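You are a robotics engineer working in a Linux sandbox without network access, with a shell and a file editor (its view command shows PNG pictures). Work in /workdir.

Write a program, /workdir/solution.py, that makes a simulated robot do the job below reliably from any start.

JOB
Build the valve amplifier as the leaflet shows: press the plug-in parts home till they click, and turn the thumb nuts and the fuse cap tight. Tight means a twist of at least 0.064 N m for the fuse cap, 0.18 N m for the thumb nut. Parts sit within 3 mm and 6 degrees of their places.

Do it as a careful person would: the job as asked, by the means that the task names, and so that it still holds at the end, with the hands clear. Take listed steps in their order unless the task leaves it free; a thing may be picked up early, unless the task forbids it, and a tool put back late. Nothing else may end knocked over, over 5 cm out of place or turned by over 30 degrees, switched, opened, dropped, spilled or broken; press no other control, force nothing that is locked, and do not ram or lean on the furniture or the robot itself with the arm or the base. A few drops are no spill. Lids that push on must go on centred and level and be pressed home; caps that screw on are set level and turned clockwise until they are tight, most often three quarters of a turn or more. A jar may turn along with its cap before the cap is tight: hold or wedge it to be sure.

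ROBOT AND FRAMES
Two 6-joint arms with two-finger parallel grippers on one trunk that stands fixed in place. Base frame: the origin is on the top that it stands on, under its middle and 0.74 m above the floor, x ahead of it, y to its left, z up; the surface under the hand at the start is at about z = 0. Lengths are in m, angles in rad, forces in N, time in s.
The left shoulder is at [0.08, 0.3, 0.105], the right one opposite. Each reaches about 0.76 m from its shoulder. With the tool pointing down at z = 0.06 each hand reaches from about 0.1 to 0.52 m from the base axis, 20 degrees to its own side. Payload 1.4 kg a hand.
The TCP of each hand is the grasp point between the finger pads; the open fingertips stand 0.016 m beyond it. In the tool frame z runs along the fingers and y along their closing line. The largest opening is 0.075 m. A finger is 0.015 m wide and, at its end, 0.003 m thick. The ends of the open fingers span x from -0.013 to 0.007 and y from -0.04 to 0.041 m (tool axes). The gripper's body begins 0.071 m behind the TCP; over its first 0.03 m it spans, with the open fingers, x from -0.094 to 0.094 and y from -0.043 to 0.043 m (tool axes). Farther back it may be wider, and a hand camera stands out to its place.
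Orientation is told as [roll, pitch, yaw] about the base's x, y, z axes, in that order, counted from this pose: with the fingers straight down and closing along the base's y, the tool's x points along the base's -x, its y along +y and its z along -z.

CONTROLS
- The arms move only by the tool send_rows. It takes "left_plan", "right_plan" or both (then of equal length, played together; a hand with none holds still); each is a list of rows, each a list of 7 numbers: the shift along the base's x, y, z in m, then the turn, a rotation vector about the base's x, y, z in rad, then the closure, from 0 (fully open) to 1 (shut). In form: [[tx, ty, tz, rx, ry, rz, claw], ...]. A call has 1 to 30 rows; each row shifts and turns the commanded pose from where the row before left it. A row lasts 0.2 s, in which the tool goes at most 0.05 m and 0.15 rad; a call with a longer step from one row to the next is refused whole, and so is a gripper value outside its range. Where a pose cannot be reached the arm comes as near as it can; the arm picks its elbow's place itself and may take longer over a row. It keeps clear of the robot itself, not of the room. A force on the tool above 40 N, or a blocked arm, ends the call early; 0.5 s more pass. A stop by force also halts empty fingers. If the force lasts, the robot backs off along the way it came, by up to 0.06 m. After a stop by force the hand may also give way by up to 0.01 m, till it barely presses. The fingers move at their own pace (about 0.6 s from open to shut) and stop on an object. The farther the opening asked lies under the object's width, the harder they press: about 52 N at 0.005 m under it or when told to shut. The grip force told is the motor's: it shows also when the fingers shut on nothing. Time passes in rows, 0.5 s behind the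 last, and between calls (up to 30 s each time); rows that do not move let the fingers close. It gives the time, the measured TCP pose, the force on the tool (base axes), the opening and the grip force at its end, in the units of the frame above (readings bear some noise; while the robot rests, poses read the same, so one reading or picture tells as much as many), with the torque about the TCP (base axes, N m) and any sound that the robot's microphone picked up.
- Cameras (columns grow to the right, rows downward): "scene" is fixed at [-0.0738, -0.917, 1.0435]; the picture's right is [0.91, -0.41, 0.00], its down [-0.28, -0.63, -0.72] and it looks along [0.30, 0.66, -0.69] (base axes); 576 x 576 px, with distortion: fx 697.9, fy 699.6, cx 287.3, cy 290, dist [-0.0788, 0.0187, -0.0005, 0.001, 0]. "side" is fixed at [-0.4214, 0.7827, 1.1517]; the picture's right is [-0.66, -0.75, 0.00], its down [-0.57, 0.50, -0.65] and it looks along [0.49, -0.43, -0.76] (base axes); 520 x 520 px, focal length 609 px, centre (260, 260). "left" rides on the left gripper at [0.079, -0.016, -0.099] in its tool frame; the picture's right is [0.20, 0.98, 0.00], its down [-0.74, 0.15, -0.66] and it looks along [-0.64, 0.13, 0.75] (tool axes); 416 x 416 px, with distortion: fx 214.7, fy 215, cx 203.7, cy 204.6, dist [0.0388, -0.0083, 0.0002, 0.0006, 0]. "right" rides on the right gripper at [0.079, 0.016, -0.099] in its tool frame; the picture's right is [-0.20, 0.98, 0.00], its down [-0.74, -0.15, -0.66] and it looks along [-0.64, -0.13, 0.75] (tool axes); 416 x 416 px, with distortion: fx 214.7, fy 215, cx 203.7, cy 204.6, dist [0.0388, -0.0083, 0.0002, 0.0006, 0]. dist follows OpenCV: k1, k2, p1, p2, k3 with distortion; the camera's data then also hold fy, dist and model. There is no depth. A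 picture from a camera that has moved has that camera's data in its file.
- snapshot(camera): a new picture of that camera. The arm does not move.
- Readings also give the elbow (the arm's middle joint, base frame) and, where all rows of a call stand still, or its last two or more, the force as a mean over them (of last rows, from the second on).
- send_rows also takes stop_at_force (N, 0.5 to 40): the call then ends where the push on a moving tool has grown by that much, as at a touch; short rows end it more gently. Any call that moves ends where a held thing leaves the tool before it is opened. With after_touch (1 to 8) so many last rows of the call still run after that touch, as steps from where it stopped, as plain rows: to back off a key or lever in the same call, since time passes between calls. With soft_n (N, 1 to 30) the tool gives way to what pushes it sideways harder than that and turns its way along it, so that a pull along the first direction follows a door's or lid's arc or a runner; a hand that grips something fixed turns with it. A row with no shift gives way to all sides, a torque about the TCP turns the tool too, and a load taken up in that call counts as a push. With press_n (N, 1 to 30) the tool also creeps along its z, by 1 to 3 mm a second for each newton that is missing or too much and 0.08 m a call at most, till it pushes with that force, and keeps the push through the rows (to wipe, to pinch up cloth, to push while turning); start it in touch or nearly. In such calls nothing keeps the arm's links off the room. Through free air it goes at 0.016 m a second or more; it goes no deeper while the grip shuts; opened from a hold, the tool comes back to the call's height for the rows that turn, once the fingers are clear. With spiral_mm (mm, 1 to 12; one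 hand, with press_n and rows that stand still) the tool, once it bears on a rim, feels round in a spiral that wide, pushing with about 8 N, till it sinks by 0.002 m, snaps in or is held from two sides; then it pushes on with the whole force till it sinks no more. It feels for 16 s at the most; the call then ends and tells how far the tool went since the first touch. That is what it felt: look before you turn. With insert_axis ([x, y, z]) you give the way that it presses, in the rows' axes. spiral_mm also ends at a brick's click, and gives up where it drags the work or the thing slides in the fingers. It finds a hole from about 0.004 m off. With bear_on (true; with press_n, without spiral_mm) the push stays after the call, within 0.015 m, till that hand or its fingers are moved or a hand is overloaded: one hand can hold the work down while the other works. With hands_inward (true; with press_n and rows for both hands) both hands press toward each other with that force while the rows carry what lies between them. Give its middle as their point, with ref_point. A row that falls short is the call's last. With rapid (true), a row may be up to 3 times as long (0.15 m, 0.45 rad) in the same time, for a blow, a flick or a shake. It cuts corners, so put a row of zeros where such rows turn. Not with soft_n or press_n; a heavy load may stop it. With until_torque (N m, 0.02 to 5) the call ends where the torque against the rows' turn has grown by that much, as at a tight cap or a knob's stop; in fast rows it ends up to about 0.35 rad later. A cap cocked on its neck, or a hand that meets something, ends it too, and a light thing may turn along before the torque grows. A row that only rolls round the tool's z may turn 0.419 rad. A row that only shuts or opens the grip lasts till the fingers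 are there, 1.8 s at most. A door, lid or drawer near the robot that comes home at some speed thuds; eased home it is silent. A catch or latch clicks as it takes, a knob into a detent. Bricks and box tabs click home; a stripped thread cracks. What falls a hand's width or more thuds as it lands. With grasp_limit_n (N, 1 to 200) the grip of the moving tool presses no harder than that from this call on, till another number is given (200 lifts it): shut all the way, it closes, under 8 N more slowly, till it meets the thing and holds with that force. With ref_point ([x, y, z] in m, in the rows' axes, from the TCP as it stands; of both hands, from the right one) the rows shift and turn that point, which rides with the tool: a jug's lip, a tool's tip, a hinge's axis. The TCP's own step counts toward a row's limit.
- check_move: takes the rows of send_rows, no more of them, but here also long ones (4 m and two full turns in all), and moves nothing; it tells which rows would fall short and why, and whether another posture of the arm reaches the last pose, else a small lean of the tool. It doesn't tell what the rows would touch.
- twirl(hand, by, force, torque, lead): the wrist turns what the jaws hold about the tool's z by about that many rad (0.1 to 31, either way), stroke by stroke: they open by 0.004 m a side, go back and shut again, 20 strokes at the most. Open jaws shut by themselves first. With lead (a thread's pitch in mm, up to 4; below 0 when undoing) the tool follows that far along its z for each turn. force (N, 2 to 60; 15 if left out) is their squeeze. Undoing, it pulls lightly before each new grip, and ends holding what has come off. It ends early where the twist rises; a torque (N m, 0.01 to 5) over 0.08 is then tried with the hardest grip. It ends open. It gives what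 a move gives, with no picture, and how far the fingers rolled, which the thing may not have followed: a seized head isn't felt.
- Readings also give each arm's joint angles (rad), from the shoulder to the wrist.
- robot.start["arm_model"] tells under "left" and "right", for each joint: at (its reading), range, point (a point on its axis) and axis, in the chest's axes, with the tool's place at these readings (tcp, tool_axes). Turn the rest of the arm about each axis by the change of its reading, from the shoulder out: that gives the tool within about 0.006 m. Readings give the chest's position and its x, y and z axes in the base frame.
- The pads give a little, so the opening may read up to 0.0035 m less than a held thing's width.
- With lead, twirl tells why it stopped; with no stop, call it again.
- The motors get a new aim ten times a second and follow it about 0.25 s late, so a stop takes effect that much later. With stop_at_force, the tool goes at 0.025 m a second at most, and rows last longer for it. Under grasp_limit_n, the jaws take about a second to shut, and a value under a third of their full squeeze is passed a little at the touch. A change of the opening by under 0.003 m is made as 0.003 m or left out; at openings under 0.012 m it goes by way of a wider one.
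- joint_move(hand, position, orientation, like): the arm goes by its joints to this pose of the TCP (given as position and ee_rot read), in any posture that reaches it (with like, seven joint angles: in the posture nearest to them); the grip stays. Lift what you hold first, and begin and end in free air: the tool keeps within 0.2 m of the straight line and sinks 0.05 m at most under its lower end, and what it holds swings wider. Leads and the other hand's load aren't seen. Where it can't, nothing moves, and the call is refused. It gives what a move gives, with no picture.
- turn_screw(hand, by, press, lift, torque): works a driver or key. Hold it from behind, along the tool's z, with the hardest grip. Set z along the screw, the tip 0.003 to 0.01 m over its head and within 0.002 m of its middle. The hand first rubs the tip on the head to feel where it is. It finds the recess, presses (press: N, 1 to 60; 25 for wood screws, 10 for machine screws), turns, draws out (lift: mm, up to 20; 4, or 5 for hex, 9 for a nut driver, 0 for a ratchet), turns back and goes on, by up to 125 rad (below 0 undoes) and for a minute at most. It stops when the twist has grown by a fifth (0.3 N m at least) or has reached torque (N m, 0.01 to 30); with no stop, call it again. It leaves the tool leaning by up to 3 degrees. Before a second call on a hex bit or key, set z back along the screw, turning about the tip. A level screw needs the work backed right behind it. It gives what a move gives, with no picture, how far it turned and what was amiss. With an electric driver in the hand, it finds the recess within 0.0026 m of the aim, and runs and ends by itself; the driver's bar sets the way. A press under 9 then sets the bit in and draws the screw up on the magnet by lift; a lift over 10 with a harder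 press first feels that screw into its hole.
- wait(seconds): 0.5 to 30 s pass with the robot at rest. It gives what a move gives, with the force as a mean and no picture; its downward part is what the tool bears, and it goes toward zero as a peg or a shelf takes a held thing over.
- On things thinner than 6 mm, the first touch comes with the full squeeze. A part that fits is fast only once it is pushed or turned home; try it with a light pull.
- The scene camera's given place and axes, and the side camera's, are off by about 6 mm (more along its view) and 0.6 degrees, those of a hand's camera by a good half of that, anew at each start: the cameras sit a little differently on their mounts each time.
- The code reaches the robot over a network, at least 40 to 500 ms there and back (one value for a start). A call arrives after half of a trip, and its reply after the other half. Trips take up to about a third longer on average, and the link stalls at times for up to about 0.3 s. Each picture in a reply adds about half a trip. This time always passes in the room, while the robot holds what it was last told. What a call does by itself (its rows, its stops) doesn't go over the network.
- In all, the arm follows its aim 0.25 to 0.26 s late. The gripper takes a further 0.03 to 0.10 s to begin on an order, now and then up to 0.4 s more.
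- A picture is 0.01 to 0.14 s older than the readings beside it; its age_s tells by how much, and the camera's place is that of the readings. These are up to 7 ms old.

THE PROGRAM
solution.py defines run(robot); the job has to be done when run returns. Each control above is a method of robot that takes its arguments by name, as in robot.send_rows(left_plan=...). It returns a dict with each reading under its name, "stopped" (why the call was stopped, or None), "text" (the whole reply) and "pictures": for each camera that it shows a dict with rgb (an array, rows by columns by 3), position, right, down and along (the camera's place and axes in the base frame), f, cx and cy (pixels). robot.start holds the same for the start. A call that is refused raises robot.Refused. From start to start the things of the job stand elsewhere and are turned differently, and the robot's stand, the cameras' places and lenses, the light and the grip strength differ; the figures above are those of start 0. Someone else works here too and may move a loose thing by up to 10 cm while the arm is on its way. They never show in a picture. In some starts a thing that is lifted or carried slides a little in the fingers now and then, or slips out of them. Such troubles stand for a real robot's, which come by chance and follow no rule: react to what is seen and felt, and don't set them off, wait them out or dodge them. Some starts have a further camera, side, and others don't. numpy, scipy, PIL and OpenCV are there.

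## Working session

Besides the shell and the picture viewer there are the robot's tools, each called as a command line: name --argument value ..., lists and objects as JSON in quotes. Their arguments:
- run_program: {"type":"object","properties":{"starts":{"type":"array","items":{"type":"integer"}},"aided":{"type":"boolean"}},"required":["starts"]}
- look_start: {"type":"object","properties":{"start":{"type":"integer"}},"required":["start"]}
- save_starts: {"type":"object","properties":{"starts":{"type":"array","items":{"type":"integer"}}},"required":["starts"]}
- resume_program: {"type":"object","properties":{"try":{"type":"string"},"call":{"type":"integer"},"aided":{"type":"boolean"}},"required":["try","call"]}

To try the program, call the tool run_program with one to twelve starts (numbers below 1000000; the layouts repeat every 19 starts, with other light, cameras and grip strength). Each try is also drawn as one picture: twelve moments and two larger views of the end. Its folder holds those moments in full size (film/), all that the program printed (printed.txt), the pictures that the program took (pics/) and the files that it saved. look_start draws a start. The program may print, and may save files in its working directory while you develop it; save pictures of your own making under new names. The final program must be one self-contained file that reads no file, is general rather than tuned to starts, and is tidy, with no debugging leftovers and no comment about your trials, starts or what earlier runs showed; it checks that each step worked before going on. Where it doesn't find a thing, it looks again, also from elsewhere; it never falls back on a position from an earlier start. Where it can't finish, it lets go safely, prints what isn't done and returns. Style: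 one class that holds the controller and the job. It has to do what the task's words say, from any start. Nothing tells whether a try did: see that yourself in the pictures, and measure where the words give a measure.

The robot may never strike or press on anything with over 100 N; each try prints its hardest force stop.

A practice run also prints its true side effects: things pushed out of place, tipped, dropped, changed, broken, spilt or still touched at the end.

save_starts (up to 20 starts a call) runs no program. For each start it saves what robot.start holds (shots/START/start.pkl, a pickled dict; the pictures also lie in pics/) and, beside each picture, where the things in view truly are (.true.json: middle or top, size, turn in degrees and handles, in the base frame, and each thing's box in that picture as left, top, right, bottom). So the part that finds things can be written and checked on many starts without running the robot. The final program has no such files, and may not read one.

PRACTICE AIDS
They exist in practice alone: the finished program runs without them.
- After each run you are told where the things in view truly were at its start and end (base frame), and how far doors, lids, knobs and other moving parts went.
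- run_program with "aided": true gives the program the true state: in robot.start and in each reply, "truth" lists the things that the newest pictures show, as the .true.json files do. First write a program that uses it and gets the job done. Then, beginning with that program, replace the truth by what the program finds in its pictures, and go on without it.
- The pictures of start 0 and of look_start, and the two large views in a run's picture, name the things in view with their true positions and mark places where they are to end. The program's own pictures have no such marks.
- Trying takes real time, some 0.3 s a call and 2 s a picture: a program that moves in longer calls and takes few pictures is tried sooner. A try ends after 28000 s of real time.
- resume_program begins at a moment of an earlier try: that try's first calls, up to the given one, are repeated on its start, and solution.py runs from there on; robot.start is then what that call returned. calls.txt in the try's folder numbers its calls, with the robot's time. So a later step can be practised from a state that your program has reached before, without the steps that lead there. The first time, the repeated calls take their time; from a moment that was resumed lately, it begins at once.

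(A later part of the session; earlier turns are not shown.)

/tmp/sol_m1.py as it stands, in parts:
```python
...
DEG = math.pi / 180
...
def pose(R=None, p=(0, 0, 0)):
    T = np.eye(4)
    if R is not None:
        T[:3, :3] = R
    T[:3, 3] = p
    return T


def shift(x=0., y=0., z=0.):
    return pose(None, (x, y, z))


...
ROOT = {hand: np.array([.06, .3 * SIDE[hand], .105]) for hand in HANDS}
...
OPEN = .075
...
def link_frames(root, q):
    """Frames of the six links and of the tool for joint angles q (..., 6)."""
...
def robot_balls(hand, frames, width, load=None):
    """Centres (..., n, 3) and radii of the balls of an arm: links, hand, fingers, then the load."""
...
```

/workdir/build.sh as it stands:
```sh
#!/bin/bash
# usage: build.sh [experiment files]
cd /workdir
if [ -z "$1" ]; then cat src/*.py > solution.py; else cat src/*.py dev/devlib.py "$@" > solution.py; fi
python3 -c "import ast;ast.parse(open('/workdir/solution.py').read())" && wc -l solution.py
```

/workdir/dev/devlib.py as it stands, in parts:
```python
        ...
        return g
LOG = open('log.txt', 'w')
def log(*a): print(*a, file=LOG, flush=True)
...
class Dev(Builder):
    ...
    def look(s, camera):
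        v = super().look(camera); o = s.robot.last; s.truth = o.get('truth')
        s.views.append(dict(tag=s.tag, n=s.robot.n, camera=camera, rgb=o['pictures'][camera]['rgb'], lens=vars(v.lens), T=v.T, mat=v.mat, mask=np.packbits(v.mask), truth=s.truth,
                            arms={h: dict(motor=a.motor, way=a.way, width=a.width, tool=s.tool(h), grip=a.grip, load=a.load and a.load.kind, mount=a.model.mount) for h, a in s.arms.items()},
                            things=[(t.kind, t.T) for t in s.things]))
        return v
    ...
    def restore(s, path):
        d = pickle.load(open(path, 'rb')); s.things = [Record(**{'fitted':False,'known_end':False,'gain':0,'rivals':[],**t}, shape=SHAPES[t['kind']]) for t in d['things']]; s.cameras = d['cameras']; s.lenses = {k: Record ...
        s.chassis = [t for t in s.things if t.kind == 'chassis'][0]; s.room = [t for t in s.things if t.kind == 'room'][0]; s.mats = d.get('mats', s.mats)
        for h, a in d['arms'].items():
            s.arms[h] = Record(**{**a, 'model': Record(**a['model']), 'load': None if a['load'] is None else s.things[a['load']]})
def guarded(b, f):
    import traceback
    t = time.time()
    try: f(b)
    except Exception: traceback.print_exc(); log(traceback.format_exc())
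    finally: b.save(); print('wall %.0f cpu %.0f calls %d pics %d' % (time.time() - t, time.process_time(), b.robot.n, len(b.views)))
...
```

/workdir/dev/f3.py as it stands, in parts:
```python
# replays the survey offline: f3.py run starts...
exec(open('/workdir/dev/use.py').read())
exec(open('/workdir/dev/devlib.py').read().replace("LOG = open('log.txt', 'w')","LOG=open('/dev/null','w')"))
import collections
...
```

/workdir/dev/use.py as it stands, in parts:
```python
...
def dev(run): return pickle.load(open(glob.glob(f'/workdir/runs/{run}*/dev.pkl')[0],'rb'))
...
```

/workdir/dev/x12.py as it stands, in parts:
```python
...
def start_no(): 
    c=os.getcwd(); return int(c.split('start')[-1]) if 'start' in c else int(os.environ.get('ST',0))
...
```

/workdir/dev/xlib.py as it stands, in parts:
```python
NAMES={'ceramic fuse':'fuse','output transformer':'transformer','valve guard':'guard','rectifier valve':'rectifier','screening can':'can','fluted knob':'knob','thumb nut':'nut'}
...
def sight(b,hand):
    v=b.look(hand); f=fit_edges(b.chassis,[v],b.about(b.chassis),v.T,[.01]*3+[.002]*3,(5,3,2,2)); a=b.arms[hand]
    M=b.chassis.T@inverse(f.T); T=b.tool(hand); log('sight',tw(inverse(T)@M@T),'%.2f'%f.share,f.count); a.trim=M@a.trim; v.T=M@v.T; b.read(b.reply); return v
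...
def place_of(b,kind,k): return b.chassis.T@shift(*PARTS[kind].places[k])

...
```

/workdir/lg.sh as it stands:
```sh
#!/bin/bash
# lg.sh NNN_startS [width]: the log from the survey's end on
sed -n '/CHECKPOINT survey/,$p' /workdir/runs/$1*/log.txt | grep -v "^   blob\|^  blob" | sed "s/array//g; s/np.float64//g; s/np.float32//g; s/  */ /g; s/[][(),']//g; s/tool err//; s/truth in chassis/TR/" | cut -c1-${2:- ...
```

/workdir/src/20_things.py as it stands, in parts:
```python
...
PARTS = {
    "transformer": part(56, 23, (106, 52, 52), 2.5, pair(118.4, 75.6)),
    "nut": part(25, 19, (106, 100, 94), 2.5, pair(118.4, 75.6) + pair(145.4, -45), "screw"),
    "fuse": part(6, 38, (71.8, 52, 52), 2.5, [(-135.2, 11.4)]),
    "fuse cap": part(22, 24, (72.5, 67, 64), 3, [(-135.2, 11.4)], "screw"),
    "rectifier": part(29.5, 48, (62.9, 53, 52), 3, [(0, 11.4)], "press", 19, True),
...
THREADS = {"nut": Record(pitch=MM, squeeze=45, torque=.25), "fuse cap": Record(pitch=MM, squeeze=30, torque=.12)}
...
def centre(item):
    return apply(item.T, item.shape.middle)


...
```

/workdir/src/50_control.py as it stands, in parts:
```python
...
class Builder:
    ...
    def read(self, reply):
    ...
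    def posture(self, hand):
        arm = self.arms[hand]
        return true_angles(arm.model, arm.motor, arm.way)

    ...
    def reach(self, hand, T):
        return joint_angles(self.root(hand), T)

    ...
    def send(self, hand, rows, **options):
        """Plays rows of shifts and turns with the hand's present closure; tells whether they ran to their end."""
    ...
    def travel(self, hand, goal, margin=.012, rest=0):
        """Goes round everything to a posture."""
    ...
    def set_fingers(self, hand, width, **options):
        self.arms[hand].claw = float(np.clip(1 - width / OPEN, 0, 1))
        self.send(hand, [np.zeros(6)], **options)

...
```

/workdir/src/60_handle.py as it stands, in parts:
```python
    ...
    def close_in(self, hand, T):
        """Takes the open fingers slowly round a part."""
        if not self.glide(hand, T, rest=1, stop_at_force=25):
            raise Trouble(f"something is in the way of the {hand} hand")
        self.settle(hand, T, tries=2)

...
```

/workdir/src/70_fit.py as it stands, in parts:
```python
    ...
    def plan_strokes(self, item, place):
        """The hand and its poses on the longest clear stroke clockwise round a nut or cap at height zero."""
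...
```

```bash
cd /workdir; ./lg.sh 025_start30 230
```

```text
CHECKPOINT survey call 100
===== input valve 0 t 196.2
CHECKPOINT inputvalve0 call 100
 fits input valve {left: 6 2.9 right: 0 0.0}
 route input valve left 0.0
 ends input valve 1.9900969951408505
 route input valve left 0.0
 locate input valve 1.59 1.0
 pick fit input valve -0. 0. -3.2 2.3 -0.2 0.1 0.39 83
 in hand input valve  0. 0.6 0.5 0.4 0.6 -0.3 0.31 62
 in hand input valve  0. -0.5 -0.4 3.1 -0.1 0.9 0.41 63
 in hand input valve  0. 0. -0. -2.9 0.4 -1.8 0.39 46
 bring input valve 0.0
 sight right -0.1 0. 0. -0.2 -0.4 -1.  0.66 702
 in hand input valve -0. 0.1 0. -0. 0.2 -0.  0.31 45
 sight right -0.1 -0. -0. 0. -0.3 0.2 0.66 674
 in hand input valve -0.1 0. -0. 0.1 -0.1 -0.1 0.37 43
set down n 138 mid -1.7 3.4 82.2 TR -1.3 2.  86.  1 27.0 F  2.6 1.5 16.5 M  8. -15. -3. w 20.3 
2.0N 1.0 -0.5 -3.2felt True n 140 mid  0.1 -1.1 79.  TR -0.3 0.  82.  0 27.0 F 3.7 1.5 0.8 M  3. -3. -2. w 20.3 
down n 144 mid -0.5 1.2 76.4 TR -0.3 0.  80.  0 27.0 F  3.2 1.8 16.6 M -35. 18. 1. w 20.3 heard: snap
  29. -45. 80. 0 27.0 0.053 0.107
===== output valve 1 t 289.0
CHECKPOINT outputvalve1 call 148
 fits output valve {left: 0 0.3 right: 0 0.0}
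 route output valve left 0.0
 ends output valve 2.096362607433943
 route output valve left 0.0
 locate output valve 1.7 1.0
 pick fit output valve  0. 0. 0.9 0.9 0.7 -0.  0.50 105
 in hand output valve -0. -0.3 -0.3 1.3 -1.3 0.3 0.37 83
 in hand output valve  0. -0.1 0.4 0.9 0.4 0.3 0.37 90
 in hand output valve -0. 1.5 0. 1.6 0.7 0.  0.60 50
 bring output valve 0.1
 sight right  0.2 -0.1 -0.2 0.6 0.3 -0.3 0.66 433
 in hand output valve  0. 1.2 0. 1. 0.4 -0.  0.53 49
 sight right  0.1 0.1 -0.1 0.5 0.4 0.4 0.64 432
 in hand output valve  0.1 1.2 -0. 1. -0.3 -0.1 0.41 56
set down n 182 mid -2.9 2.7 99.4 TR -4. 2. 98. 1 47.0 F  2.9 3.5 13.3 M  4. -5. 5. w 19.9 
2.0N 2.5 0.4 -3.5felt True n 184 mid  2.1 -1.4 95.9 TR -0. 0. 93. 0 47.0 F  2.1 3.1 -0.6 M  3. -7. 1. w 19.9 
down n 187 mid -0.1 -0.2 94.5 TR -1. 0. 93. 1 47.0 F  4.2 2.8 12.2 M 11. 2. 3. w 19.9 
press 12 n 189 mid -0.8 0.4 94.2 TR -1. 0. 93. 1 47.0 F -4. -4. 9.1 M -4. 3. 3. w 19.9 
press 17 n 191 mid -0.6 0.4 93.  TR -0. 0. 92. 1 47.0 F  2.3 1.9 15.9 M -3. 11. 5. w 19.9 heard: snap
 -88. -45. 92. 0 47.0 0.053 0.13
===== can 0 t 357.2
CHECKPOINT can0 call 195
 fits can {left: 0 inf right: 0 0.7}
 route can left 1.1
 ends can -0.85461915
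 route can left 0.7
 locate can 1.43 1.0
 pick fit can  0. 0. -0.4 -1.2 1.4 -0.4 0.62 122
 in hand can -0. 0.1 -0.1 0. -0.3 0.5 0.30 84
 in hand can  0. -0.9 -0.2 -0.6 0. 0.3 0.65 82
 in hand can -0.1 0.1 0. -1.1 0.8 0.2 0.28 75
 bring can 0.7
 sight right -0.2 0.1 0.2 -1.3 -1.2 0.2 0.65 841
 in hand can  0.4 1.5 -0. -1.1 0.3 -0.1 0.44 75
 sight right -0. 0. 0.1 -0.3 -0.1 0.6 0.66 827
 in hand can  0.4 1.9 -0. -0.7 0.3 -0.2 0.43 76
set down n 234 mid  -0.1 1.2 125.5 TR  -1.3 3.  124.  1 114.0 F 4.6 1.9 2.7 M -8. 2. -1. w 25.5 
felt True n 234 mid  -0.1 1.2 125.5 TR  -1.3 3.  124.  1 114.0 F 4.6 1.9 2.7 M -8. 2. -1. w 25.5 
down n 240 mid  0.7 -1.4 85.3 TR -0.3 0.  84.  1 113.0 F -1.8 0.9 15.  M -13. -19. 4. w 25.5 heard: snap
  29. -45. 84. 0 113.0 0.059 0.109
===== capacitor 0 t 440.6
CHECKPOINT capacitor0 call 244
 fits capacitor {left: 0 inf right: 0 0.0}
 route capacitor left 0.1
 ends capacitor 1.5620746432429642
 route capacitor left 0.0
 locate capacitor 1.56 1.0
 pick fit capacitor -0. -0. 0.4 -0. 0.5 -0.3 0.40 200
 in hand capacitor  0.1 0.9 0.3 -0.3 0.5 0.1 0.76 156
 in hand capacitor  0. 0.4 0.1 -0.4 0.4 0.1 0.68 156
 in hand capacitor -0.2 -1. -0. -2.1 0.4 0.5 0.50 128
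 bring capacitor 0.1
 sight right  0.1 0.2 -0.1 -0.1 0.1 -1.1 0.65 504
 in hand capacitor -0.1 0.6 -0. -3. 0.2 0.9 0.63 128
 sight right -0. -0. -0.1 -0.1 0.1 0.6 0.62 497
 in hand capacitor  0.4 3.3 -0. -0.3 0.3 -0.9 0.54 127
set down n 280 mid -0.1 2.4 86.8 TR -376.2 235.6 18.  90 153.0 F  3.4 1. 12.4 M  -5. -20. -1. w 33.6 
2.0N 8.1 0.7 -1.42.0N 2.2 1.8 -1.6felt True n 283 mid  2. -1.1 85.2 TR -376.2 235.6 18.  90 153.0 F -11.1 -0.8 1.2 M -3. 3. 5. w 33.6 
down n 286 mid  1.2 -4. 83.6 TR -376.2 235.6 18.  90 153.0 F -0.8 -0.1 2.5 M -2. -5. -3. w 33.6 
 bring capacitor 0.0
 sight right -0.2 -0.1 0.2 -0.2 0.1 0.4 0.66 494
 in hand capacitor -0.1 -3.6 -0. -3.4 0. 1.2 0.67 126
 sight right  0.4 0. -0.1 0. -0.2 -0.8 0.66 494
 in hand capacitor -0.1 -0. 0. 0.6 1.1 -1.5 0.66 130
set down n 300 mid -1.8 2.8 88.1 TR -376.2 235.6 18.  90 153.0 F 6.3 0.6 7.4 M 20. -2. -5. w 33.6 
2.0N 7.9 -0.0 -2.4felt True n 302 mid  1.6 -7.3 85.7 TR -376.2 235.6 18.  90 153.0 F -1.9 0.8 -2.2 M  4. -5. -4. w 33.6 
down n 307 mid  0.3 -5.1 80.8 TR -376.2 235.6 18.  90 153.0 F  5.2 0.3 10.3 M  5. 12. -4. w 33.6 
press 12 n 309 mid  0.4 -4.1 80.5 TR -376.2 235.6 18.  90 153.0 F -4.8 -1.1 5.1 M -7. 10. -3. w 33.6 
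press 17 n 311 mid  0.4 -2.5 79.  TR -376.2 235.6 18.  90 153.0 F  2.4 0. 16.7 M  3. 16. -2. w 33.6 
press 22 n 313 mid -0.3 0.1 77.2 TR -376.2 235.6 18.  90 153.0 F -0.2 -0.4 20.3 M 10. 6. 2. w 33.6 heard: snap
 -314. 247. 18. 90 153.0 0.0 0.035
```

```bash
cd /workdir; ./lg.sh 025_start16 230; ./lg.sh 025_start49 230
```

```text
CHECKPOINT survey call 105
===== fuse 0 t 210.2
CHECKPOINT fuse0 call 105
 fits fuse {left: 0 0.4 right: 2 1.4}
 route fuse left 0.4
 rack fuse  0. -0. 0.1 2. -2.2 -1.3 0.93 176
 pick fit fuse  0. 0. -0. -0.2 -0.1 0.1 0.39 31
 in hand fuse  0. 0.1 -0. 0.2 -0.1 0.1 0.53 19
 bring fuse 0.6
 sight left -0.1 0. -0.1 0.1 -0. -0.6 0.62 741
 in hand fuse  0.1 0.1 -0. 0.3 -0.1 0.1 0.83 18
 sight left -0. 0.1 -0. -0.1 -0.3 -0.5 0.62 692
 in hand fuse -0.1 -0.5 -0. -1. 0.3 -0.5 0.62 16
set down n 127 mid -0.3 -2. 85.3 TR  0.2 -2.4 88.  1 -112.0 F -1.1 -0.3 8.2 M -3. 18. -5. w 5.3 
2.0N -1.1 0.8 -0.12.0N -6.0 1.3 -0.33.1N 2.1 -0.9 -0.81.1N -2.9 0.7 -3.4felt True n 132 mid  0.7 -2.8 82.  TR  0.2 -0.4 84.  1 -111.0 F  9.4 -2.2 2.3 M  6. -8. -5. w 5.3 
down n 140 mid -1. 1. 65.6 TR  0.2 0.6 68.  2 -111.0 F  2.3 -2.7 10.3 M -2. 17. 1. w 5.0 
 -135. 12. 68. 0 -111.0 0.052 0.084
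===== fuse cap 0 t 268.6
CHECKPOINT fusecap0 call 144
 fits fuse cap {left: 0 0.0 right: 0 0.8}
 route fuse cap right 0.8
 locate fuse cap 3.66 1.0
 pick fit fuse cap -0. -0. -0. -0.1 -0.1 -0.1 0.89 73
 in hand fuse cap -0. 0.3 -0. -0.4 -0.2 0.3 1.00 37
 bring fuse cap 1.0
 sight right  0. 0.1 -0. -1.1 -0.1 -0.1 0.74 555
 in hand fuse cap -0. 0.5 -0. -0.3 -0.2 0.1 1.00 32
 sight right  0.1 -0. -0. -0.1 0. -0.1 0.74 544
 in hand fuse cap -0. 0.5 -0. -0.3 -0.2 0.2 0.97 37
set down n 167 mid  2.9 0.4 81.9 TR  3.2 0.6 84.  0 -155.0 F 4.1 3.6 8.6 M -12. 0. 3. w 22.1 
2.0N -1.8 1.2 -0.32.0N -5.5 1.0 -1.03.5N 1.0 -0.6 -4.1felt True n 171 mid -1.4 0.1 77.8 TR  0.2 0.6 79.  1 -154.0 F  -4.1 -13.7 -0.6 M 46. -5. 6. w 22.1 
down n 174 mid  0.2 0.8 77.  TR  0.2 0.6 79.  1 -155.0 F 6. 6.2 9.7 M -55. 32. -5. w 22.1 
 strokes left 245  0. 180. 0. 0. 0. 24.
 sight left  0.2 0.2 0. 0.9 -0.1 0.  0.73 364
 stroke 240 done True err -0. 0.5 -0.4 2.6 0.2 1.  F  3.7 -4.4 1.7 M -1. 11. 7. w 21.8 
 stroke 240 done True err -0.4 -0. -0.5 2.1 -0.5 -0.5 F  1.8 -2.9 1.4 M -12. 10. 5. w 22.1 
 stroke 240 done True err -0.5 0.9 -0.9 1.6 -0.2 -0.8 F  3.2 -5.2 4.1 M  6. 10. 10. w 22.1 
 stroke 240 done True err  0.1 -0.4 -1. 2.7 -0.2 -0.6 F  3. -4.8 2.3 M -8. 1. 7. w 21.8 
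 stroke 125 done False err -0.4 0.6 -1.4 1.1 1.1 -0.3 F -0.6 1.6 1.  M  -7. 12. -22. w 22.1 stopped in row 17 left hand: the torque grew by the amount asked; the commanded pose is now the measured one 
 stroke 0 done False err  0. 0.5 2.2 0.9 -0.6 -0.6 F  5.1 -3.9 2.9 M  16. 7. -19. w 21.8 stopped in row 4 left hand: the torque grew by the amount asked; the commanded pose is now the measured one 
 -135. 12. 76. 0 -151.0 0.064 0.088
===== rectifier 0 t 433.6
CHECKPOINT rectifier0 call 227
 fits rectifier {left: 3 1.4 right: 0 0.1}
 route rectifier left 2.2
 ends rectifier 0.7790734687834409
 route rectifier left 2.3
 locate rectifier 1.17 1.0
 pick fit rectifier -0. 0. 2.2 -1.7 -0.2 -0.7 0.54 133
 in hand rectifier -0.3 0.5 -0.4 0.4 0.5 1.3 0.74 82
 in hand rectifier -0.1 -1. -0.2 0.7 0.4 0.6 0.44 82
 in hand rectifier  0.3 -0.8 0. -0.5 0.7 0.6 0.70 101
 bring rectifier 0.3
 sight right  0.1 -0. 0. -0.2 -0.3 -0.7 0.65 529
 in hand rectifier  0.3 0. 0. -0.7 0.7 0.1 0.54 98
 sight right -0. -0.2 -0. 0.1 -0. -0.4 0.65 519
 in hand rectifier  0. -0.5 0. -0.6 0.4 0.6 0.43 103
set down n 264 mid  -0.3 -2.3 108.6 TR  -1.  -3.4 106.  1 -100.0 F -0.3 4.9 12.1 M  3. 17. -3. w 28.1 
2.0N 2.1 1.6 -4.1felt True n 266 mid  -0.2 2.9 104.5 TR  -1.  1.6 101.  1 -100.0 F -5.9 -5.6 -2.5 M -2. -6. -3. w 28.1 
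down n 272 mid  0.7 1.8 98.6 TR  0.  -0.4 96.  2 -100.0 F  1.6 2.8 11.3 M  2. 23. 2. w 28.1 
press 12 n 274 mid -0.8 -0.7 98.3 TR -1.  -0.4 96.  1 -100.0 F -0.7 -1.1 8.9 M  -5. -10. 3. w 28.1 
press 17 n 276 mid -0.6 -1.3 97.5 TR -1.  -0.4 96.  1 -100.0 F  2.9 1.1 17.2 M -9. 0. -3. w 28.1 
press 22 n 278 mid -0.3 -1.5 96.5 TR  0.  0.6 95.  1 -100.0 F  4.8 0.2 18.7 M -24. 19. 1. w 28.1 heard: snap
  0. 12. 95. 0 -100.0 0.052 0.138
CHECKPOINT survey call 111
===== fuse 0 t 244.3
CHECKPOINT fuse0 call 111
 fits fuse {left: 0 0.7 right: 0 0.7}
 route fuse left 0.7
 rack fuse -0. 0. 0. -1.5 1. -1.8 0.95 185
 pick fit fuse  0. -0. -0. -0.4 0. 0.1 0.31 32
 in hand fuse  0.1 -0.1 0. -0.2 -0.3 -0.  0.50 16
 bring fuse 1.0
 sight left -0. -0.2 0.1 -0. 0.5 2.1 0.64 784
 in hand fuse  0.1 -0.1 0. -0.2 -0.3 0.  0.87 15
 sight left -0.1 0.1 0. -0.2 0.1 -0.7 0.63 725
 in hand fuse  0. -0.5 0. -1.1 -0. -0.4 0.71 14
set down n 135 mid -0.1 -4.4 85.2 TR  0.2 -5.4 88.  1 -102.0 F  1.3 -3.7 10.5 M 15. 16. 2. w 5.3 
2.0N -2.9 1.8 -0.32.0N -5.0 0.3 -0.53.7N 3.2 0.7 -3.8felt True n 139 mid -1.6 2.9 81.4 TR  0.2 1.6 83.  0 -102.0 F -7.4 3.7 -0.5 M -5. 1. 3. w 5.3 
down n 145 mid -0.4 0.1 67.7 TR  0.2 0.6 70.  0 -101.0 F  4.6 -6.6 5.3 M  5. 9. -5. w 5.0 
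 -135. 12. 68. 0 -101.0 0.052 0.084
===== fuse cap 0 t 312.6
CHECKPOINT fusecap0 call 149
 fits fuse cap {left: 0 0.1 right: 0 0.1}
 route fuse cap right 0.2
 locate fuse cap 3.37 1.0
 pick fit fuse cap  0. 0. -0. -0.1 -0.1 -0.1 0.89 73
 in hand fuse cap -0. -0.3 -0. -1.3 -0.3 0.2 1.00 35
 bring fuse cap 0.3
 sight right  0. -0.1 0. 1.1 0.3 0.3 0.73 549
 in hand fuse cap -0. 0.2 -0. -1.1 -0.2 -0.1 0.91 32
 sight right  0. -0.1 -0. 0.2 0.1 0.4 0.71 543
 in hand fuse cap -0. 0.1 -0. -1.1 -0.3 -0.1 0.89 36
set down n 173 mid  1.8 -0.2 83.1 TR  4.2 0.6 84.  0 -114.0 F -2.7 -2.7 7.3 M  1. -9. 5. w 22.0 
2.0N 0.1 0.7 -0.22.0N -4.7 1.4 -0.92.9N 2.3 -0.5 -4.3felt True n 177 mid -2.4 -0.5 78.8 TR  0.2 0.6 79.  1 -113.0 F  3.2 -1.6 7.5 M  33. -22. 0. w 22.0 
down n 180 mid  0.1 0.5 77.7 TR  0.2 0.6 79.  0 -113.0 F 3.8 4.5 8.3 M -35. 3. -6. w 22.0 
 strokes right 245  0. 180. 0. 0. 0. 24.
 sight right -0.1 0. -0.3 -0.7 0.4 -0.3 0.66 413
 stroke 240 done True err -0.6 0.5 -0.7 -0.9 0.6 -0.1 F 4.1 3.1 2.9 M  5. -16. 8. w 22.0 
 stroke 240 done True err -0. -0.8 -0.2 -0. -0.1 -0.6 F 5.3 1.8 6.  M -11. -6. 6. w 22.0 
 stroke 240 done True err  0.4 0.2 -0.6 -1.9 1.4 0.9 F 5.8 6.2 0.3 M  19. -13. 8. w 21.7 
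 stroke 240 done True err -0.3 -0. -0.5 0.5 0.2 -0.2 F 5.2 3.4 3.5 M  -8. -19. 6. w 22.0 
 stroke 130 done False err -1.1 -0.5 -1.4 1.4 0.1 -1.6 F -6.5 -5. -0.8 M  -7. -4. -12. w 22.0 stopped in row 19 right hand: the torque grew by the amount asked; the commanded pose is now the measured one 
 stroke 0 done False err  0.4 0.2 1.3 -0.1 -0.6 -1.1 F 4.3 4.6 2.2 M  -5. 1. -20. w 22.0 stopped in row 4 right hand: the torque grew by the amount asked; the commanded pose is now the measured one 
 -135. 12. 76. 0 -108.0 0.064 0.088
===== rectifier 0 t 497.1
CHECKPOINT rectifier0 call 233
 fits rectifier {left: 5 3.0 right: 0 0.1}
 route rectifier left 2.3
 ends rectifier 0.6723472247084963
 route rectifier left 2.3
 locate rectifier -1.97 1.0
TROUBLE the rectifier is not where it was
 fits rectifier {left: 5 3.0 right: 0 0.1}
 route rectifier left 0.3
 ends rectifier 0.7598916980132275
 route rectifier left 0.3
 locate rectifier 1.69 1.0
 pick fit rectifier -0. 0. 0.6 -1.4 -3. -0.5 0.40 167
 in hand rectifier -0. 0.5 -0.6 -1. -1.1 0.2 0.29 107
 in hand rectifier -0. 1.7 0. -1. -0.5 0.4 0.42 107
 in hand rectifier -0. 0.2 -0. -0.9 0.6 -0.6 0.50 90
 bring rectifier 0.2
 sight right  0.1 -0.1 0. 0.9 -0.1 -0.2 0.64 443
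 in hand rectifier  0.3 0.7 -0. -0.8 0.6 -1.  0.36 92
 sight right -0.1 0.1 -0.1 -0.1 -0.1 0.3 0.66 440
 in hand rectifier  0.2 0.6 -0. -0.8 0.4 -1.  0.34 92
set down n 301 mid  0.9 1.1 96.2 TR  0.  0.6 95.  1 127.0 F 2.1 0.9 9.6 M 18. 3. 3. w 27.9 heard: snap
felt True n 301 mid  0.9 1.1 96.2 TR  0.  0.6 95.  1 127.0 F 2.1 0.9 9.6 M 18. 3. 3. w 27.9 heard: snap
down n 304 mid  1.7 1.1 96.2 TR  0.  0.6 95.  0 127.0 F  5.7 5.7 11.7 M -26. 95. -6. w 27.9 
  0. 12. 95. 0 127.0 0.052 0.138
```

```bash
cd /workdir; ./lg.sh 025_start35 200; ./lg.sh 025_start11 200 | grep -v "in hand\|sight"
```

```text
CHECKPOINT survey call 110
===== transformer 0 t 238.1
CHECKPOINT transformer0 call 110
 fits transformer {left: 0 inf right: 0 0.3}
 route transformer right 0.3
 locate transformer 1.92 1.0
 pick fit transformer -0. 0. 0. -0.5 0.6 -0.6 0.87 271
 in hand transformer  0. 0.6 -0. -0. 0.2 -0.8 0.89 178
 bring transformer 0.5
 sight right  0.2 -0.1 0.1 0. 0.2 0.3 0.72 326
 in hand transformer  0. 0.8 -0. 0.1 0.3 -0.8 0.90 181
 sight right  0.1 -0.1 0. 0.5 0.3 0.2 0.74 311
 in hand transformer  0.1 0.6 -0. -0. 0.2 -0.8 0.92 181
set down n 131 mid  3. -0.4 126.5 TR  3.6 -1.6 127.  0 121.0 F 3. 0.9 6.2 M -5. 6. -3. w 55.8 
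2.0N 0.7 0.4 -3.2felt True n 133 mid  -1. -0.2 123.3 TR  -0.4 -0.6 123.  1 121.0 F -2. -1.1 -5.4 M  7. -2. 7. w 55.8 
down n 139 mid -0.2 -0.6 72.6 TR -0.4 -1.6 73.  0 121.0 F  2.1 -1.2 2.9 M  6. 15. -6. w 55.8 
 118. 75. 73. 0 121.0 0.052 0.094
===== nut 0 t 293.7
CHECKPOINT nut0 call 143
 fits nut {left: 0 inf right: 0 0.8}
 route nut right 0.8
 locate nut 2.97 1.0
 pick fit nut -0. 0. 0. -0.7 0. 0.1 0.87 99
 in hand nut  0. -0.1 -0. -1. 0.2 -0.6 0.68 63
 bring nut 1.0
 sight right  0.1 -0.2 0. 0.2 0.4 0.9 0.72 342
 in hand nut  0.1 -0.3 -0. -0.9 0.2 -0.6 0.89 63
 sight right -0.1 -0.1 -0.1 0. -0.2 0.3 0.74 337
 in hand nut  0.1 -0.2 -0. -0.9 0.2 -0.5 0.87 63
set down n 164 mid  4.3 -2.8 113.1 TR  4.6 -3.6 113.  1 162.0 F  4.4 -0.3 8.8 M -4. 3. 5. w 24.5 
2.0N -0.9 1.5 -0.32.0N -4.6 1.0 -0.83.1N 2.6 -1.1 -2.3felt True n 168 mid  -2.6 1.1 110.8 TR  -1.4 -0.6 110.  1 162.0 F  0. -2.2 3.2 M -2. 8. 1. w 24.5 
down n 172 mid  -0.5 1. 107.6 TR  -0.4 -0.6 107.  0 161.0 F 5. 2.7 5.8 M -18. 30. -4. w 24.5 
 strokes right 245  0. 180. 0. 0. 0. 19.
 sight right  0.1 0.3 0.1 -1.5 -0.2 0.9 0.74 783
 stroke 240 done True err -0.1 -0.3 -0.7 -0.7 0.4 -0.1 F 1.9 1.8 0.4 M  9. -26. 9. w 24.5 
 stroke 240 done True err  0.1 0.5 -1. -1.3 0.7 -0.5 F 5.1 0.8 2.4 M  -4. -36. 8. w 24.5 
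 stroke 240 done True err -0.2 0.2 -0.9 -2. 0.8 -0.  F 4.9 2.3 1.  M -10. -31. 12. w 25.0 
 stroke 240 done True err -0.7 0.6 -0.6 -0.7 0.2 -0.7 F 5.8 1.4 2.7 M -14. 7. 9. w 24.5 
 stroke 240 done True err -0.6 0.3 -0.5 0.2 0.2 -0.3 F 6.2 1.6 3.4 M -7. 11. 3. w 24.5 
 stroke 240 done True err -0.7 0.3 -0.3 0.3 -0.3 -0.8 F  5.8 -0.9 6.  M 5. 9. 7. w 24.8 
 stroke 240 done True err -0.8 0.2 -0.6 -0.1 0.1 -1.1 F 5.1 0.9 4.8 M -19. -4. 9. w 24.5 
 stroke 240 done True err -0.2 0.1 -0.3 -0.6 0.6 0.1 F  7.7 2. -0.3 M  2. 10. 6. w 24.5 
 stroke 240 done True err  0.1 0.5 -0.8 -0.5 0.8 -0.3 F 5.3 1. 0.7 M  6. -28. 2. w 24.8 
 stroke 30 done False err -0.5 -0.1 1.6 0.4 0.4 0.  F 4.9 2.9 3.1 M  -4. -9. -29. w 24.5 stopped in row 6 right hand: the torque grew by the amount asked; the commanded pose is now the measured one 
 stroke 10 done False err  0.1 -0.3 0.8 -1.1 0.1 -0.6 F 3.9 1.9 2.6 M  -2. 12. -19. w 24.5 stopped in row 5 right hand: the torque grew by the amount asked; the commanded pose is now the measured one 
 118. 75. 101. 0 138.0 0.094 0.108
===== guard 0 t 570.5
CHECKPOINT guard0 call 264
 fits guard {left: 8 1.3 right: 0 0.2}
 route guard right 0.2
 pick fit guard  0. 0. 0.1 -0.1 0.7 0.1 0.92 132
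 in hand guard -0. -0.1 0. 0. 0.1 0.3 0.84 57
 bring guard 0.2
 sight right  0.3 0.1 0.1 0.5 -1.1 0.  0.75 280
 in hand guard  0. 0.1 0. -0. 0.3 0.  0.77 47
 sight right -0.1 -0. -0.1 -0.4 0.6 0.1 0.70 293
 in hand guard  0. 0.3 -0. -0. 0.3 0.1 0.78 49
set down n 286 mid  -3.3 0.1 106.9 TR  -5. 0. 108. 2 90.0 F  1.8 4.5 14.7 M  4. 13. -3. w 45.5 
2.0N -1.6 -0.5 0.02.0N -7.1 0.4 -0.03.2N 3.6 -2.4 -1.11.1N -1.5 -2.0 -2.5felt True n 291 mid  -1.6 -1.9 104.4 TR  -1. -2. 104. 2 90.0 F  2.5 -1.6 1.9 M 12. -2. 7. w 45.5 
down n 295 mid  1. -1.4 98.1 TR  0. -2. 99. 3 90.0 F  1.1 6.7 13.  M -27. -1. -14. w 45.5 
 bring guard 0.2
 sight right  0.2 0. 0.1 0. -0.4 -0.2 0.70 294
 in hand guard  0.1 3.2 0.1 -0.2 0.4 -0.9 0.77 52
 sight right -0.1 -0.1 -0. -0.1 0.6 0.2 0.70 291
 in hand guard  0.1 2.7 0. -0.2 0.4 -1.1 0.70 47
set down n 311 mid  -3.6 0.7 108.  TR  -5. 0. 108. 1 89.0 F 4.2 4.6 9.7 M -11. 8. -1. w 45.5 
2.0N -0.9 -1.2 -0.32.0N -8.0 2.1 -0.53.0N 3.3 -2.6 -1.00.5N -2.2 -3.5 -2.3felt True n 316 mid  -2.3 -3.4 105.7 TR  -1. -2. 105. 2 89.0 F -0.8 -7.1 0.  M 28. 1. 4. w 45.5 
down n 320 mid  0.9 -1.5 98.1 TR  0. -2. 99. 3 89.0 F -1.1 4.7 16.2 M -21. -1. -12. w 45.5 
 bring guard 0.1
 sight right  0. 0.1 -0. 0.3 -0. 0.5 0.73 291
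 in hand guard  0.1 1.6 0.2 -0.1 0.6 -0.5 0.38 48
 sight right -0.1 -0. -0. -0.4 0.4 -0.1 0.70 297
 in hand guard  0.1 4.5 -0. -0.3 0.5 -1.3 0.58 53
set down n 338 mid -0.4 -0.6 98.7 TR -1. 0. 99. 3 90.0 F -0.9 -2. -1.3 M -3. -5. 2. w 45.5 
felt True n 338 mid -0.4 -0.6 98.7 TR -1. 0. 99. 3 90.0 F -0.9 -2. -1.3 M -3. -5. 2. w 45.5 
down n 345 mid -0.2 0.2 90.5 TR -1. 1. 91. 0 90.0 F -1.5 -0.8 8.6 M 20. 5. -5. w 45.5 
  -1. -44. 91. 0 90.0 0.088 0.093
===== nut 2 t 681.7
CHECKPOINT nut2 call 349
 fits nut {left: 0 inf right: 0 0.4}
 route nut right 0.4
 locate nut 2.9 1.0
 pick fit nut -0. -0. -0. -0.7 -0.2 0.  0.95 99
 in hand nut  0. 0. -0. -1.2 0.2 -0.4 0.69 64
 bring nut 0.4
 sight right -0.1 0.2 -0.4 -0.3 -0.1 1.2 0.61 418
 in hand nut -0. 0.2 -0. -1.2 0.3 -0.3 0.72 64
 sight right -0.2 -0.2 0.1 -0.2 -0.4 -0.3 0.57 403
 in hand nut  0. 0.2 -0. -1.1 0.3 -0.4 0.66 64
set down n 369 mid  -0.5 2.8 113.2 TR -27.4 120.  101.  0 138.0 F  4.8 2.2 16.9 M -7. 6. -7. w 24.5 
2.0N -0.9 -0.0 0.72.0N -4.0 0.7 0.23.0N -0.0 -0.9 0.41.6N -3.5 -0.1 0.33.8N 5.8 0.2 0.01.4N -0.8 1.2 -2.0felt True n 376 mid  1.1 1.1 111.2 TR -27.4 120.  101.  0 138.0 F -11. -1.2 -3.7 M 1. 3. 1. w 2
down n 380 mid  0. -1.2 107.8 TR -27.4 120.  101.  0 138.0 F 5.7 1.5 7.6 M -22. 17. 4. w 24.5 
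 strokes right 255  0. 180. 0. 0. 0. 19.
 sight right -0.1 -0. 0.4 0.5 0.8 -0.7 0.59 468
 stroke 250 done True err -0.1 -0.3 -1.3 -0.4 0. 1.3 F  4.9 0.3 -0.6 M  5. -22. 10. w 24.5 
 stroke 250 done True err  0. 0.7 -0.3 -0.9 0.2 -0.1 F 4.6 1.5 0.2 M -2. 3. 7. w 24.8 
 stroke 250 done True err  0.3 -0.1 -0.8 -0.2 0.4 0.2 F 4.4 1.8 0.1 M  1. -8. 5. w 24.5 
 stroke 250 done True err  0.4 0.1 -0.8 -0.9 0.6 0.8 F  2.9 0.9 -1.  M  2. -31. 5. w 24.5 
 stroke 250 done True err -0.1 0.8 -0.5 -0.3 0.2 -0.1 F  0.2 -1.1 5.2 M -1. -5. 9. w 24.5 
 stroke 250 done True err -0.2 0.2 -1.2 -0.1 -0.1 -0.4 F  2.1 -1.3 11.6 M -16. -15. 8. w 24.5 
 stroke 250 done True err  0.1 -0. -0.8 0.4 -0. 0.2 F  4.1 -0.4 0.4 M  -1. -27. 5. w 24.5 
 stroke 250 done True err  0.7 0.2 -1.2 -1. 0.6 0.3 F 3.9 1.6 0.  M  -9. -36. 10. w 24.5 
 stroke 185 done False err -0.4 0.2 0.4 2. 0.5 0.4 F -3.4 -0.3 0.5 M  -9. 16. -23. w 24.8 stopped in row 25 right hand: the torque grew by the amount asked; the commanded pose is now the measured one 
 stroke 5 done False err -0.1 -0.4 1.7 0.4 0.3 0.  F 2.1 3.3 2.5 M  -9. -1. -25. w 24.5 stopped in row 5 right hand: the torque grew by the amount asked; the commanded pose is now the measured one 
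 118. 75. 101. 0 138.0 0.094 0.108
CHECKPOINT survey call 131
===== transformer 0 t 283.4
CHECKPOINT transformer0 call 131
 fits transformer {left: 0 inf right: 0 0.4}
 route transformer right 0.5
 locate transformer 1.93 1.0
 pick fit transformer  0. -0. -0. -0.4 0.2 -0.7 0.84 267
 bring transformer 0.6
set down n 153 mid  2.2 -1.5 126.4 TR  4.6 -0.6 127.  1 -134.0 F  4.3 -1.8 7.7 M  -2. 2. -10. w 55.2 
2.0N 1.6 0.7 -3.0felt True n 155 mid  -1.8 0.3 123.4 TR  -0.4 0.4 123.  2 -134.0 F  -8.1 0.6 -10.2 M  5. -5. 5. w 55.2 
down n 161 mid -0.5 -0.6 73.8 TR  0.6 -0.6 74.  1 -134.0 F  4.4 -2.2 4.9 M  0. -17. 2. w 55.2 
 118. 76. 73. 0 -134.0 0.052 0.094
===== nut 0 t 329.0
CHECKPOINT nut0 call 165
 fits nut {left: 0 inf right: 0 0.9}
 route nut right 0.9
 locate nut 2.81 1.0
 pick fit nut -0. -0. -0. -0.3 -0.1 0.1 0.92 99
 bring nut 1.3
set down n 181 mid  2.1 -1.4 112.8 TR  1.6 -0.6 113.  0 15.0 F  1.3 -1.9 15.3 M -4. 0. 3. w 24.8 
2.0N -0.2 1.3 -4.9felt True n 183 mid  -0.4 -1.2 107.9 TR  -0.4 -0.6 107.  0 15.0 F -6.8 -1.7 -2.8 M  2. -26. 9. w 24.8 
down n 186 mid  -0.1 -1.2 107.2 TR  -0.4 -0.6 107.  0 14.0 F  3.4 -0.7 8.8 M -24. 5. -4. w 24.8 
 strokes right 245  0. 180. 0. 0. 0. 19.
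 stroke 240 done True err -0.1 -0.4 -1. -0.1 -0.3 0.3 F  5.1 -0.1 -1.2 M  -7. -27. 7. w 24.4 
 stroke 240 done True err -0.3 0.4 -0.8 -0.5 -0.3 -0.2 F -1.1 1.1 -0.8 M  2. -10. 8. w 24.4 
 stroke 240 done True err  0.2 -0.7 -0.7 1. -1. 0.6 F 5.1 0.2 0.5 M  1. -37. 7. w 24.8 
 stroke 240 done True err -0.1 0.6 -0.4 -1.5 0.5 0.3 F  6.7 0.8 -1.3 M -1. -3. 9. w 24.4 
 stroke 240 done True err -0.5 0.1 -0.4 1.7 -1.1 -0.7 F  4.3 -1.5 2.8 M  -8. -27. 7. w 24.4 
 stroke 240 done True err -0.2 0.4 -1.2 0.8 -0.3 -0.4 F  1.1 -0.3 1.4 M  -6. -41. 5. w 24.8 
 stroke 240 done True err -0.6 0.3 -0.8 1.9 -1. -0.4 F  4.6 -1.8 3.3 M -17. -24. 9. w 24.8 
 stroke 240 done True err -0.1 -0. -1.2 -0.6 -0.6 -0.3 F  4.5 -1.1 1.3 M  -2. -32. 9. w 24.4 
 stroke 240 done True err -0.2 0.7 -0.9 -0.9 -0.4 0.1 F  5.5 -1.6 -1.  M  -5. -36. 12. w 24.8 
 stroke 10 done False err -0.2 -0.5 1.6 -2.3 -0.3 0.  F 4.8 1.3 2.3 M  10. -25. -30. w 24.4 stopped in row 4 right hand: the torque grew by the amount asked; the commanded pose is now the measured one
 stroke 5 done False err  0.2 0.5 -1.2 0.5 -0.4 0.1 F 6.7 1.7 2.2 M  5. 21. -32. w 24.8 stopped in row 4 right hand: the torque grew by the amount asked; the commanded pose is now the measured one 
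 118. 75. 101. 0 6.0 0.094 0.108
===== guard 0 t 577.8
CHECKPOINT guard0 call 279
 fits guard {left: 24 2.7 right: 0 0.1}
 route guard right 0.6
 pick fit guard -0. 0. 0.5 1.7 2.1 0.9 0.96 143
 bring guard 0.2
set down n 301 mid  -1.6 -0.2 102.  TR  -1. 0. 102. 0 90.0 F -0.7 0.4 0.8 M -6. 1. 3. w 45.6 
felt True n 301 mid  -1.6 -0.2 102.  TR  -1. 0. 102. 0 90.0 F -0.7 0.4 0.8 M -6. 1. 3. w 45.6 
down n 308 mid  0.8 0.3 90.2 TR  1. 1. 91. 1 90.0 F -2. -1.1 9.9 M 38. 8. -6. w 45.6 
  1. -44. 91. 0 90.0 0.088 0.093
===== nut 2 t 618.6
CHECKPOINT nut2 call 312
 fits nut {left: 0 inf right: 0 0.5}
 route nut right 0.5
 locate nut 2.77 1.0
 pick fit nut -0. -0. -0. -0.8 0.2 0.1 0.94 99
 bring nut 0.5
set down n 333 mid  0.4 1.2 106.6 TR -27.4 120.  101.  0 6.0 F  1.2 -0.2 1.3 M 3. 6. 2. w 24.4 
felt True n 333 mid  0.4 1.2 106.6 TR -27.4 120.  101.  0 6.0 F  1.2 -0.2 1.3 M 3. 6. 2. w 24.4 
down n 336 mid  0.6 1.1 105.7 TR -27.4 120.  101.  0 6.0 F  4.9 -0.5 8.9 M 9. 5. 4. w 24.4 
 strokes right 250  0. 180. 0. 0. 0. 19.
 stroke 245 done True err -0.2 0.5 -0.5 -0.5 -0.1 0.5 F  3.5 -1.7 0.  M -12. -7. 11. w 24.4 
 stroke 245 done True err -0.1 -0.7 -0.7 0.9 -0.4 0.8 F  3. -1.7 2.4 M -18. 2. 4. w 24.4 
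 stroke 245 done True err -0.1 -0.3 -0.4 0. 0.4 0.4 F  4.9 -0.6 0.7 M -4. 6. 5. w 24.8 
 stroke 245 done True err  0.4 0.3 -0.8 -1.1 0.5 0.5 F  6. 2.6 -0.4 M -22. 4. 6. w 24.4 
 stroke 245 done True err  0.5 -0.5 -0.8 0.2 -0.1 0.4 F  2.7 -1.2 0.  M -10. -39. 8. w 24.8 
 stroke 245 done True err  0.3 0.3 -1.3 -0.5 0.5 0.1 F  2.5 -0.3 0.1 M -12. -37. 9. w 24.4 
 stroke 245 done True err  0.3 -0.2 -0.7 0.3 -0.1 -0.2 F  2.1 -0.9 0.5 M -18. -32. 5. w 24.8 
 stroke 245 done True err  0.3 -0. -1.2 -1.2 0.6 0.3 F -0.3 0.9 1.  M -28. -33. 7. w 24.4 
 stroke 215 done False err -0.1 -0.3 -2.1 0.1 0.4 -0.2 F -4.3 0.9 -0.3 M -10. -5. -24. w 24.4 stopped in row 28 right hand: the torque grew by the amount asked; the commanded pose is now the measured 
 stroke 5 done False err -0.1 -0.2 -0.4 -0.6 -0.9 0.7 F 4.9 2.1 1.  M  -6. 7. -30. w 24.4 stopped in row 4 right hand: the torque grew by the amount asked; the commanded pose is now the measured one 
 118. 75. 101. 0 7.0 0.094 0.108
```

```bash
cd /workdir; ./lg.sh 025_start54 200 | tail -12; tail -8 runs/025_start54/calls_log.txt | cut -c1-400; tail -4 runs/025_start54/calls.txt | cut -c1-400
```

```text
 self.pick_upitem plan
 ~~~~~~~~~~~~^^^^^^^^^^^^
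 File "solution.py" line 1550 in pick_up
 if not self.locateitem self.look_fromhand self.reachhand item.T @ plan.held @ shiftz=-.045 .012:
 ~~~~~~~~~~~~~~^^^^^^^^^^^^^^^^^^^^^^^^^^^^^^^^^^^^^^^^^^^^^^^^^^^^^^^^^^^^^^^^^^^
 File "solution.py" line 1225 in look_from
 self.travelhand posture margin rest=2
 ~~~~~~~~~~~^^^^^^^^^^^^^^^^^^^^^^^^^^^^^^^
 File "solution.py" line 1172 in travel
 raise Troublef"the {hand} arm was stopped: {self.replystopped}"
<run_path>.Trouble: the right arm was stopped: stopped in row 22 left hand: the arm was blocked arm near the other arm; the commanded pose is now the measured one

154 t=None snapshot {'camera': 'right'} None 
155 t=300.8 send_rows {'right_plan': 13} None []
156 t=304.0 send_rows {'left_plan': 13} None []
157 t=None snapshot {'camera': 'left'} None 
158 t=309.3 send_rows {'left_plan': 20} None []
159 t=None snapshot {'camera': 'left'} None 
160 t=314.0 send_rows {'left_plan': 18} None []
161 t=319.0 send_rows {'right_plan': 24} stopped in row 22 (left hand): the arm was blocked (arm near the other arm); the commanded pose is now the measured one ['stops so far: 1', 'stopped in row 22 (left hand): the arm was blocked (arm near the other arm); the commanded pose is now the measured one']
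158 309.3 s send_rows
159 309.5 s snapshot
160 314.0 s send_rows
161 319.0 s send_rows
```

```bash
cd /workdir; cat > dev/x13.py <<'EOF'
def job(b):
    S=start_no(); kind,name={35:('nut','guard0'),16:('fuse cap','rectifier0')}[S]
    b.restore(f'/workdir/runs/025_start{S}/state_{name}.pkl'); b.read(b.robot.start); b.F=np.eye(4)
    P=place_of(b,kind,0); it=[t for t in b.things if t.kind==kind and t.fitted][0]; spec=PARTS[kind]
    plan=b.plan_strokes(it,P); h=plan.hand; a=b.arms[h]; T=shift(z=spec.seat)@plan.tools[len(plan.tools)//2]
    a.claw=1-(spec.width+.012)/OPEN; b.travel(h,b.reach(h,shift(z=.025)@T),rest=2); b.sight(h); b.close_in(h,T)
    b.set_fingers(h,0,grasp_limit_n=THREADS[kind].squeeze); q0=b.posture(h).copy(); m0=a.motor.copy()
    def show(tag):
        M=a.torque.copy(); r=b.robot.last; b.look(h); t=min([t for t in b.truth if NAMES.get(t['name'],t['name'])==kind],key=lambda t:np.linalg.norm(np.array(t['centre'])-centre(it)))
        log(tag,'roll %.2f'%((a.motor[5]-m0[5])/DEG),'M %.3f'%M[2],'yaw',t['yaw'],t['centre'],'w %.1f'%(a.width*1e3),'g',r[h+'_grip_force'],[l for l in r['text'].split('\n') if l.startswith('heard')]); return t
    log(show('shut'))
    for way,n in ((1,10),(-1,22)):
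        for k in range(n):
            b.send(h,[[0,0,0,0,0,-way*.012],np.zeros(6),np.zeros(6)]); show('%d %d'%(way,k))
def run(robot): guarded(Dev(robot), job)
EOF
./build.sh dev/xlib.py dev/x13.py
python3 - <<'EOF'
exec(open('/workdir/dev/use.py').read())
exec(open('/workdir/dev/devlib.py').read().replace("LOG = open('log.txt', 'w')","LOG=open('/dev/null','w')"))
L=dev('025_start54')['lags']
for l in L[-3:]: print(l['hand'],l['m0'].round(2).tolist(),l['m1'].round(2).tolist(),l['done'],(l['err']).round(2).tolist())
ql=[l for l in L if l['hand']=='left'][-1]['m1']; qr=L[-1]['m1']
A=robot_balls('left',link_frames(pose(None,ROOT['left']),ql),.075); B=robot_balls('right',link_frames(pose(None,ROOT['right']),qr),.05)
D=cdist(A[0],B[0])-A[1][:,None]-B[1]; i,j=np.unravel_index(D.argmin(),D.shape); print(D.min(),i,j,A[0][i]*1e3,B[0][j]*1e3)
EOF
```

```text
2091 solution.py
left [-1.31, -0.38, 2.25, 1.38, 0.6, -1.33] [0.06, -0.67, 2.37, 1.14, -0.31, 1.87] True [-0.01, -0.01, -0.0, 0.0, 0.0, -0.0]
left [0.06, -0.67, 2.37, 1.14, -0.31, 1.87] [0.49, -0.34, 1.54, 1.19, 0.03, 0.05] True [0.01, -0.01, 0.01, -0.0, -0.01, -0.01]
right [-0.5, -0.37, 1.55, 1.19, -0.02, -0.03] [1.44, 0.7, 1.13, 0.73, -0.43, 0.6] False [0.13, 0.08, -0.06, 0.0, -0.05, 0.05]
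0.0283184307804583 2 72 [ 77.7 309.4 105. ] [129.  235.9 132.7]
```

resume_program --try "025_start35" --call 264 --aided true

```text
start 35: the program ran to its end; ended at 571 s after 0 calls; force stops 0; side effects: none; picture: runs/026_start35/film.png
truly, at the start (base frame, m): amplifier chassis middle [0.32, -0.07, 0.055], turned -90.0 degrees; output transformer middle [0.49, -0.052, 0.021], turned 141.0 degrees; output transformer middle [0.357, -0.348, 0.021], turned -149.0 degrees; valve guard middle [0.299, -0.487, 0.017], turned -2.0 degrees; rectifier valve middle [0.563, 0.187, 0.015], turned 36.0 degrees; fuse cap middle [0.473, -0.336, 0.012], turned -5.0 degrees; input valve middle [0.286, 0.122, 0.011], turned -26.0 degrees; output valve middle [0.506, 0.06, 0.011], turned -174.0 degrees; screening can middle [0.085, 0.066, 0.013], turned 81.0 degrees; capacitor middle [0.547, 0.323, 0.018], turned 151.0 degrees; fluted knob middle [0.46, -0.554, 0.01], turned 18.0 degrees; thumb nut middle [0.436, -0.41, 0.007], turned -96.0 degrees; thumb nut middle [0.529, -0.34, 0.007], turned 152.0 degrees; input valve middle [0.443, 0.329, 0.011], turned 43.0 degrees; output valve middle [0.163, 0.283, 0.011], turned 133.0 degrees; screening can middle [0.255, 0.249, 0.013], turned -44.0 degrees
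truly, at the end (base frame, m): amplifier chassis middle [0.32, -0.07, 0.055], turned -90.0 degrees; output transformer middle [0.49, -0.052, 0.021], turned 141.0 degrees; output transformer middle [0.395, -0.188, 0.073], turned 121.0 degrees; valve guard middle [0.299, -0.487, 0.017], turned -2.0 degrees; rectifier valve middle [0.563, 0.187, 0.015], turned 36.0 degrees; fuse cap middle [0.473, -0.336, 0.012], turned -5.0 degrees; input valve middle [0.286, 0.122, 0.011], turned -26.0 degrees; output valve middle [0.506, 0.06, 0.011], turned -174.0 degrees; screening can middle [0.085, 0.066, 0.013], turned 81.0 degrees; capacitor middle [0.547, 0.323, 0.018], turned 151.0 degrees; fluted knob middle [0.46, -0.554, 0.01], turned 18.0 degrees; thumb nut middle [0.395, -0.188, 0.101], turned 138.0 degrees; thumb nut middle [0.529, -0.34, 0.007], turned 152.0 degrees; input valve middle [0.443, 0.329, 0.011], turned 43.0 degrees; output valve middle [0.163, 0.283, 0.011], turned 133.0 degrees; screening can middle [0.255, 0.249, 0.013], turned -44.0 degrees
Traceback (most recent call last):
  File "solution.py", line 1960, in guarded
    try: f(b)
         ~^^^
  File "solution.py", line 2078, in job
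    S=start_no(); kind,name={35:('nut','guard0'),16:('fuse cap','rectifier0')}[S]
      ^^^^^^^^
NameError: name 'start_no' is not defined
wall 0 cpu 1 calls 0 pics 0
```

```bash
cd /workdir; sed -n '1,/^def job/p' dev/x12.py | head -n -1 >> dev/xlib.py; sed -i '1,/^def job/{/^def job/!d}' dev/x12.py; ./build.sh dev/xlib.py dev/x13.py; tail -30 solution.py | head -16
```

```text
2105 solution.py
def tr(b,h,it): b.look(h); t=truth_of(b,it.kind,centre(it)); log('   ',t and (t[1],t[5],t[7],t[8]))
import os
def start_no(): 
    c=os.getcwd(); return int(c.split('start')[-1]) if 'start' in c else int(os.environ.get('ST',0))
def setF(b,robot):
    c=(robot.start.get('truth') or [None])[0]
    if c: b.F=b.chassis.T@inverse(planar(*c['centre'][:2],c['yaw']*DEG))
def step(b,kind,k):
    log('=====',kind,k,'t',b.reply['t']); b.tag=kind; b.checkpoint('%s%d'%(kind.replace(' ',''),k))
    try: b.do_step(kind,k)
    except Trouble as e:
        log('TROUBLE',e); print(kind,k,e)
        if 'where it was' not in str(e): raise
        b.do_step(kind,k)
    if hasattr(b,'F'): tr(b,min(HANDS,key=lambda h:np.linalg.norm(b.tool(h)[:3,3]-centre(b.fitted[kind,k]))),b.fitted[kind,k])
def job(b):
```

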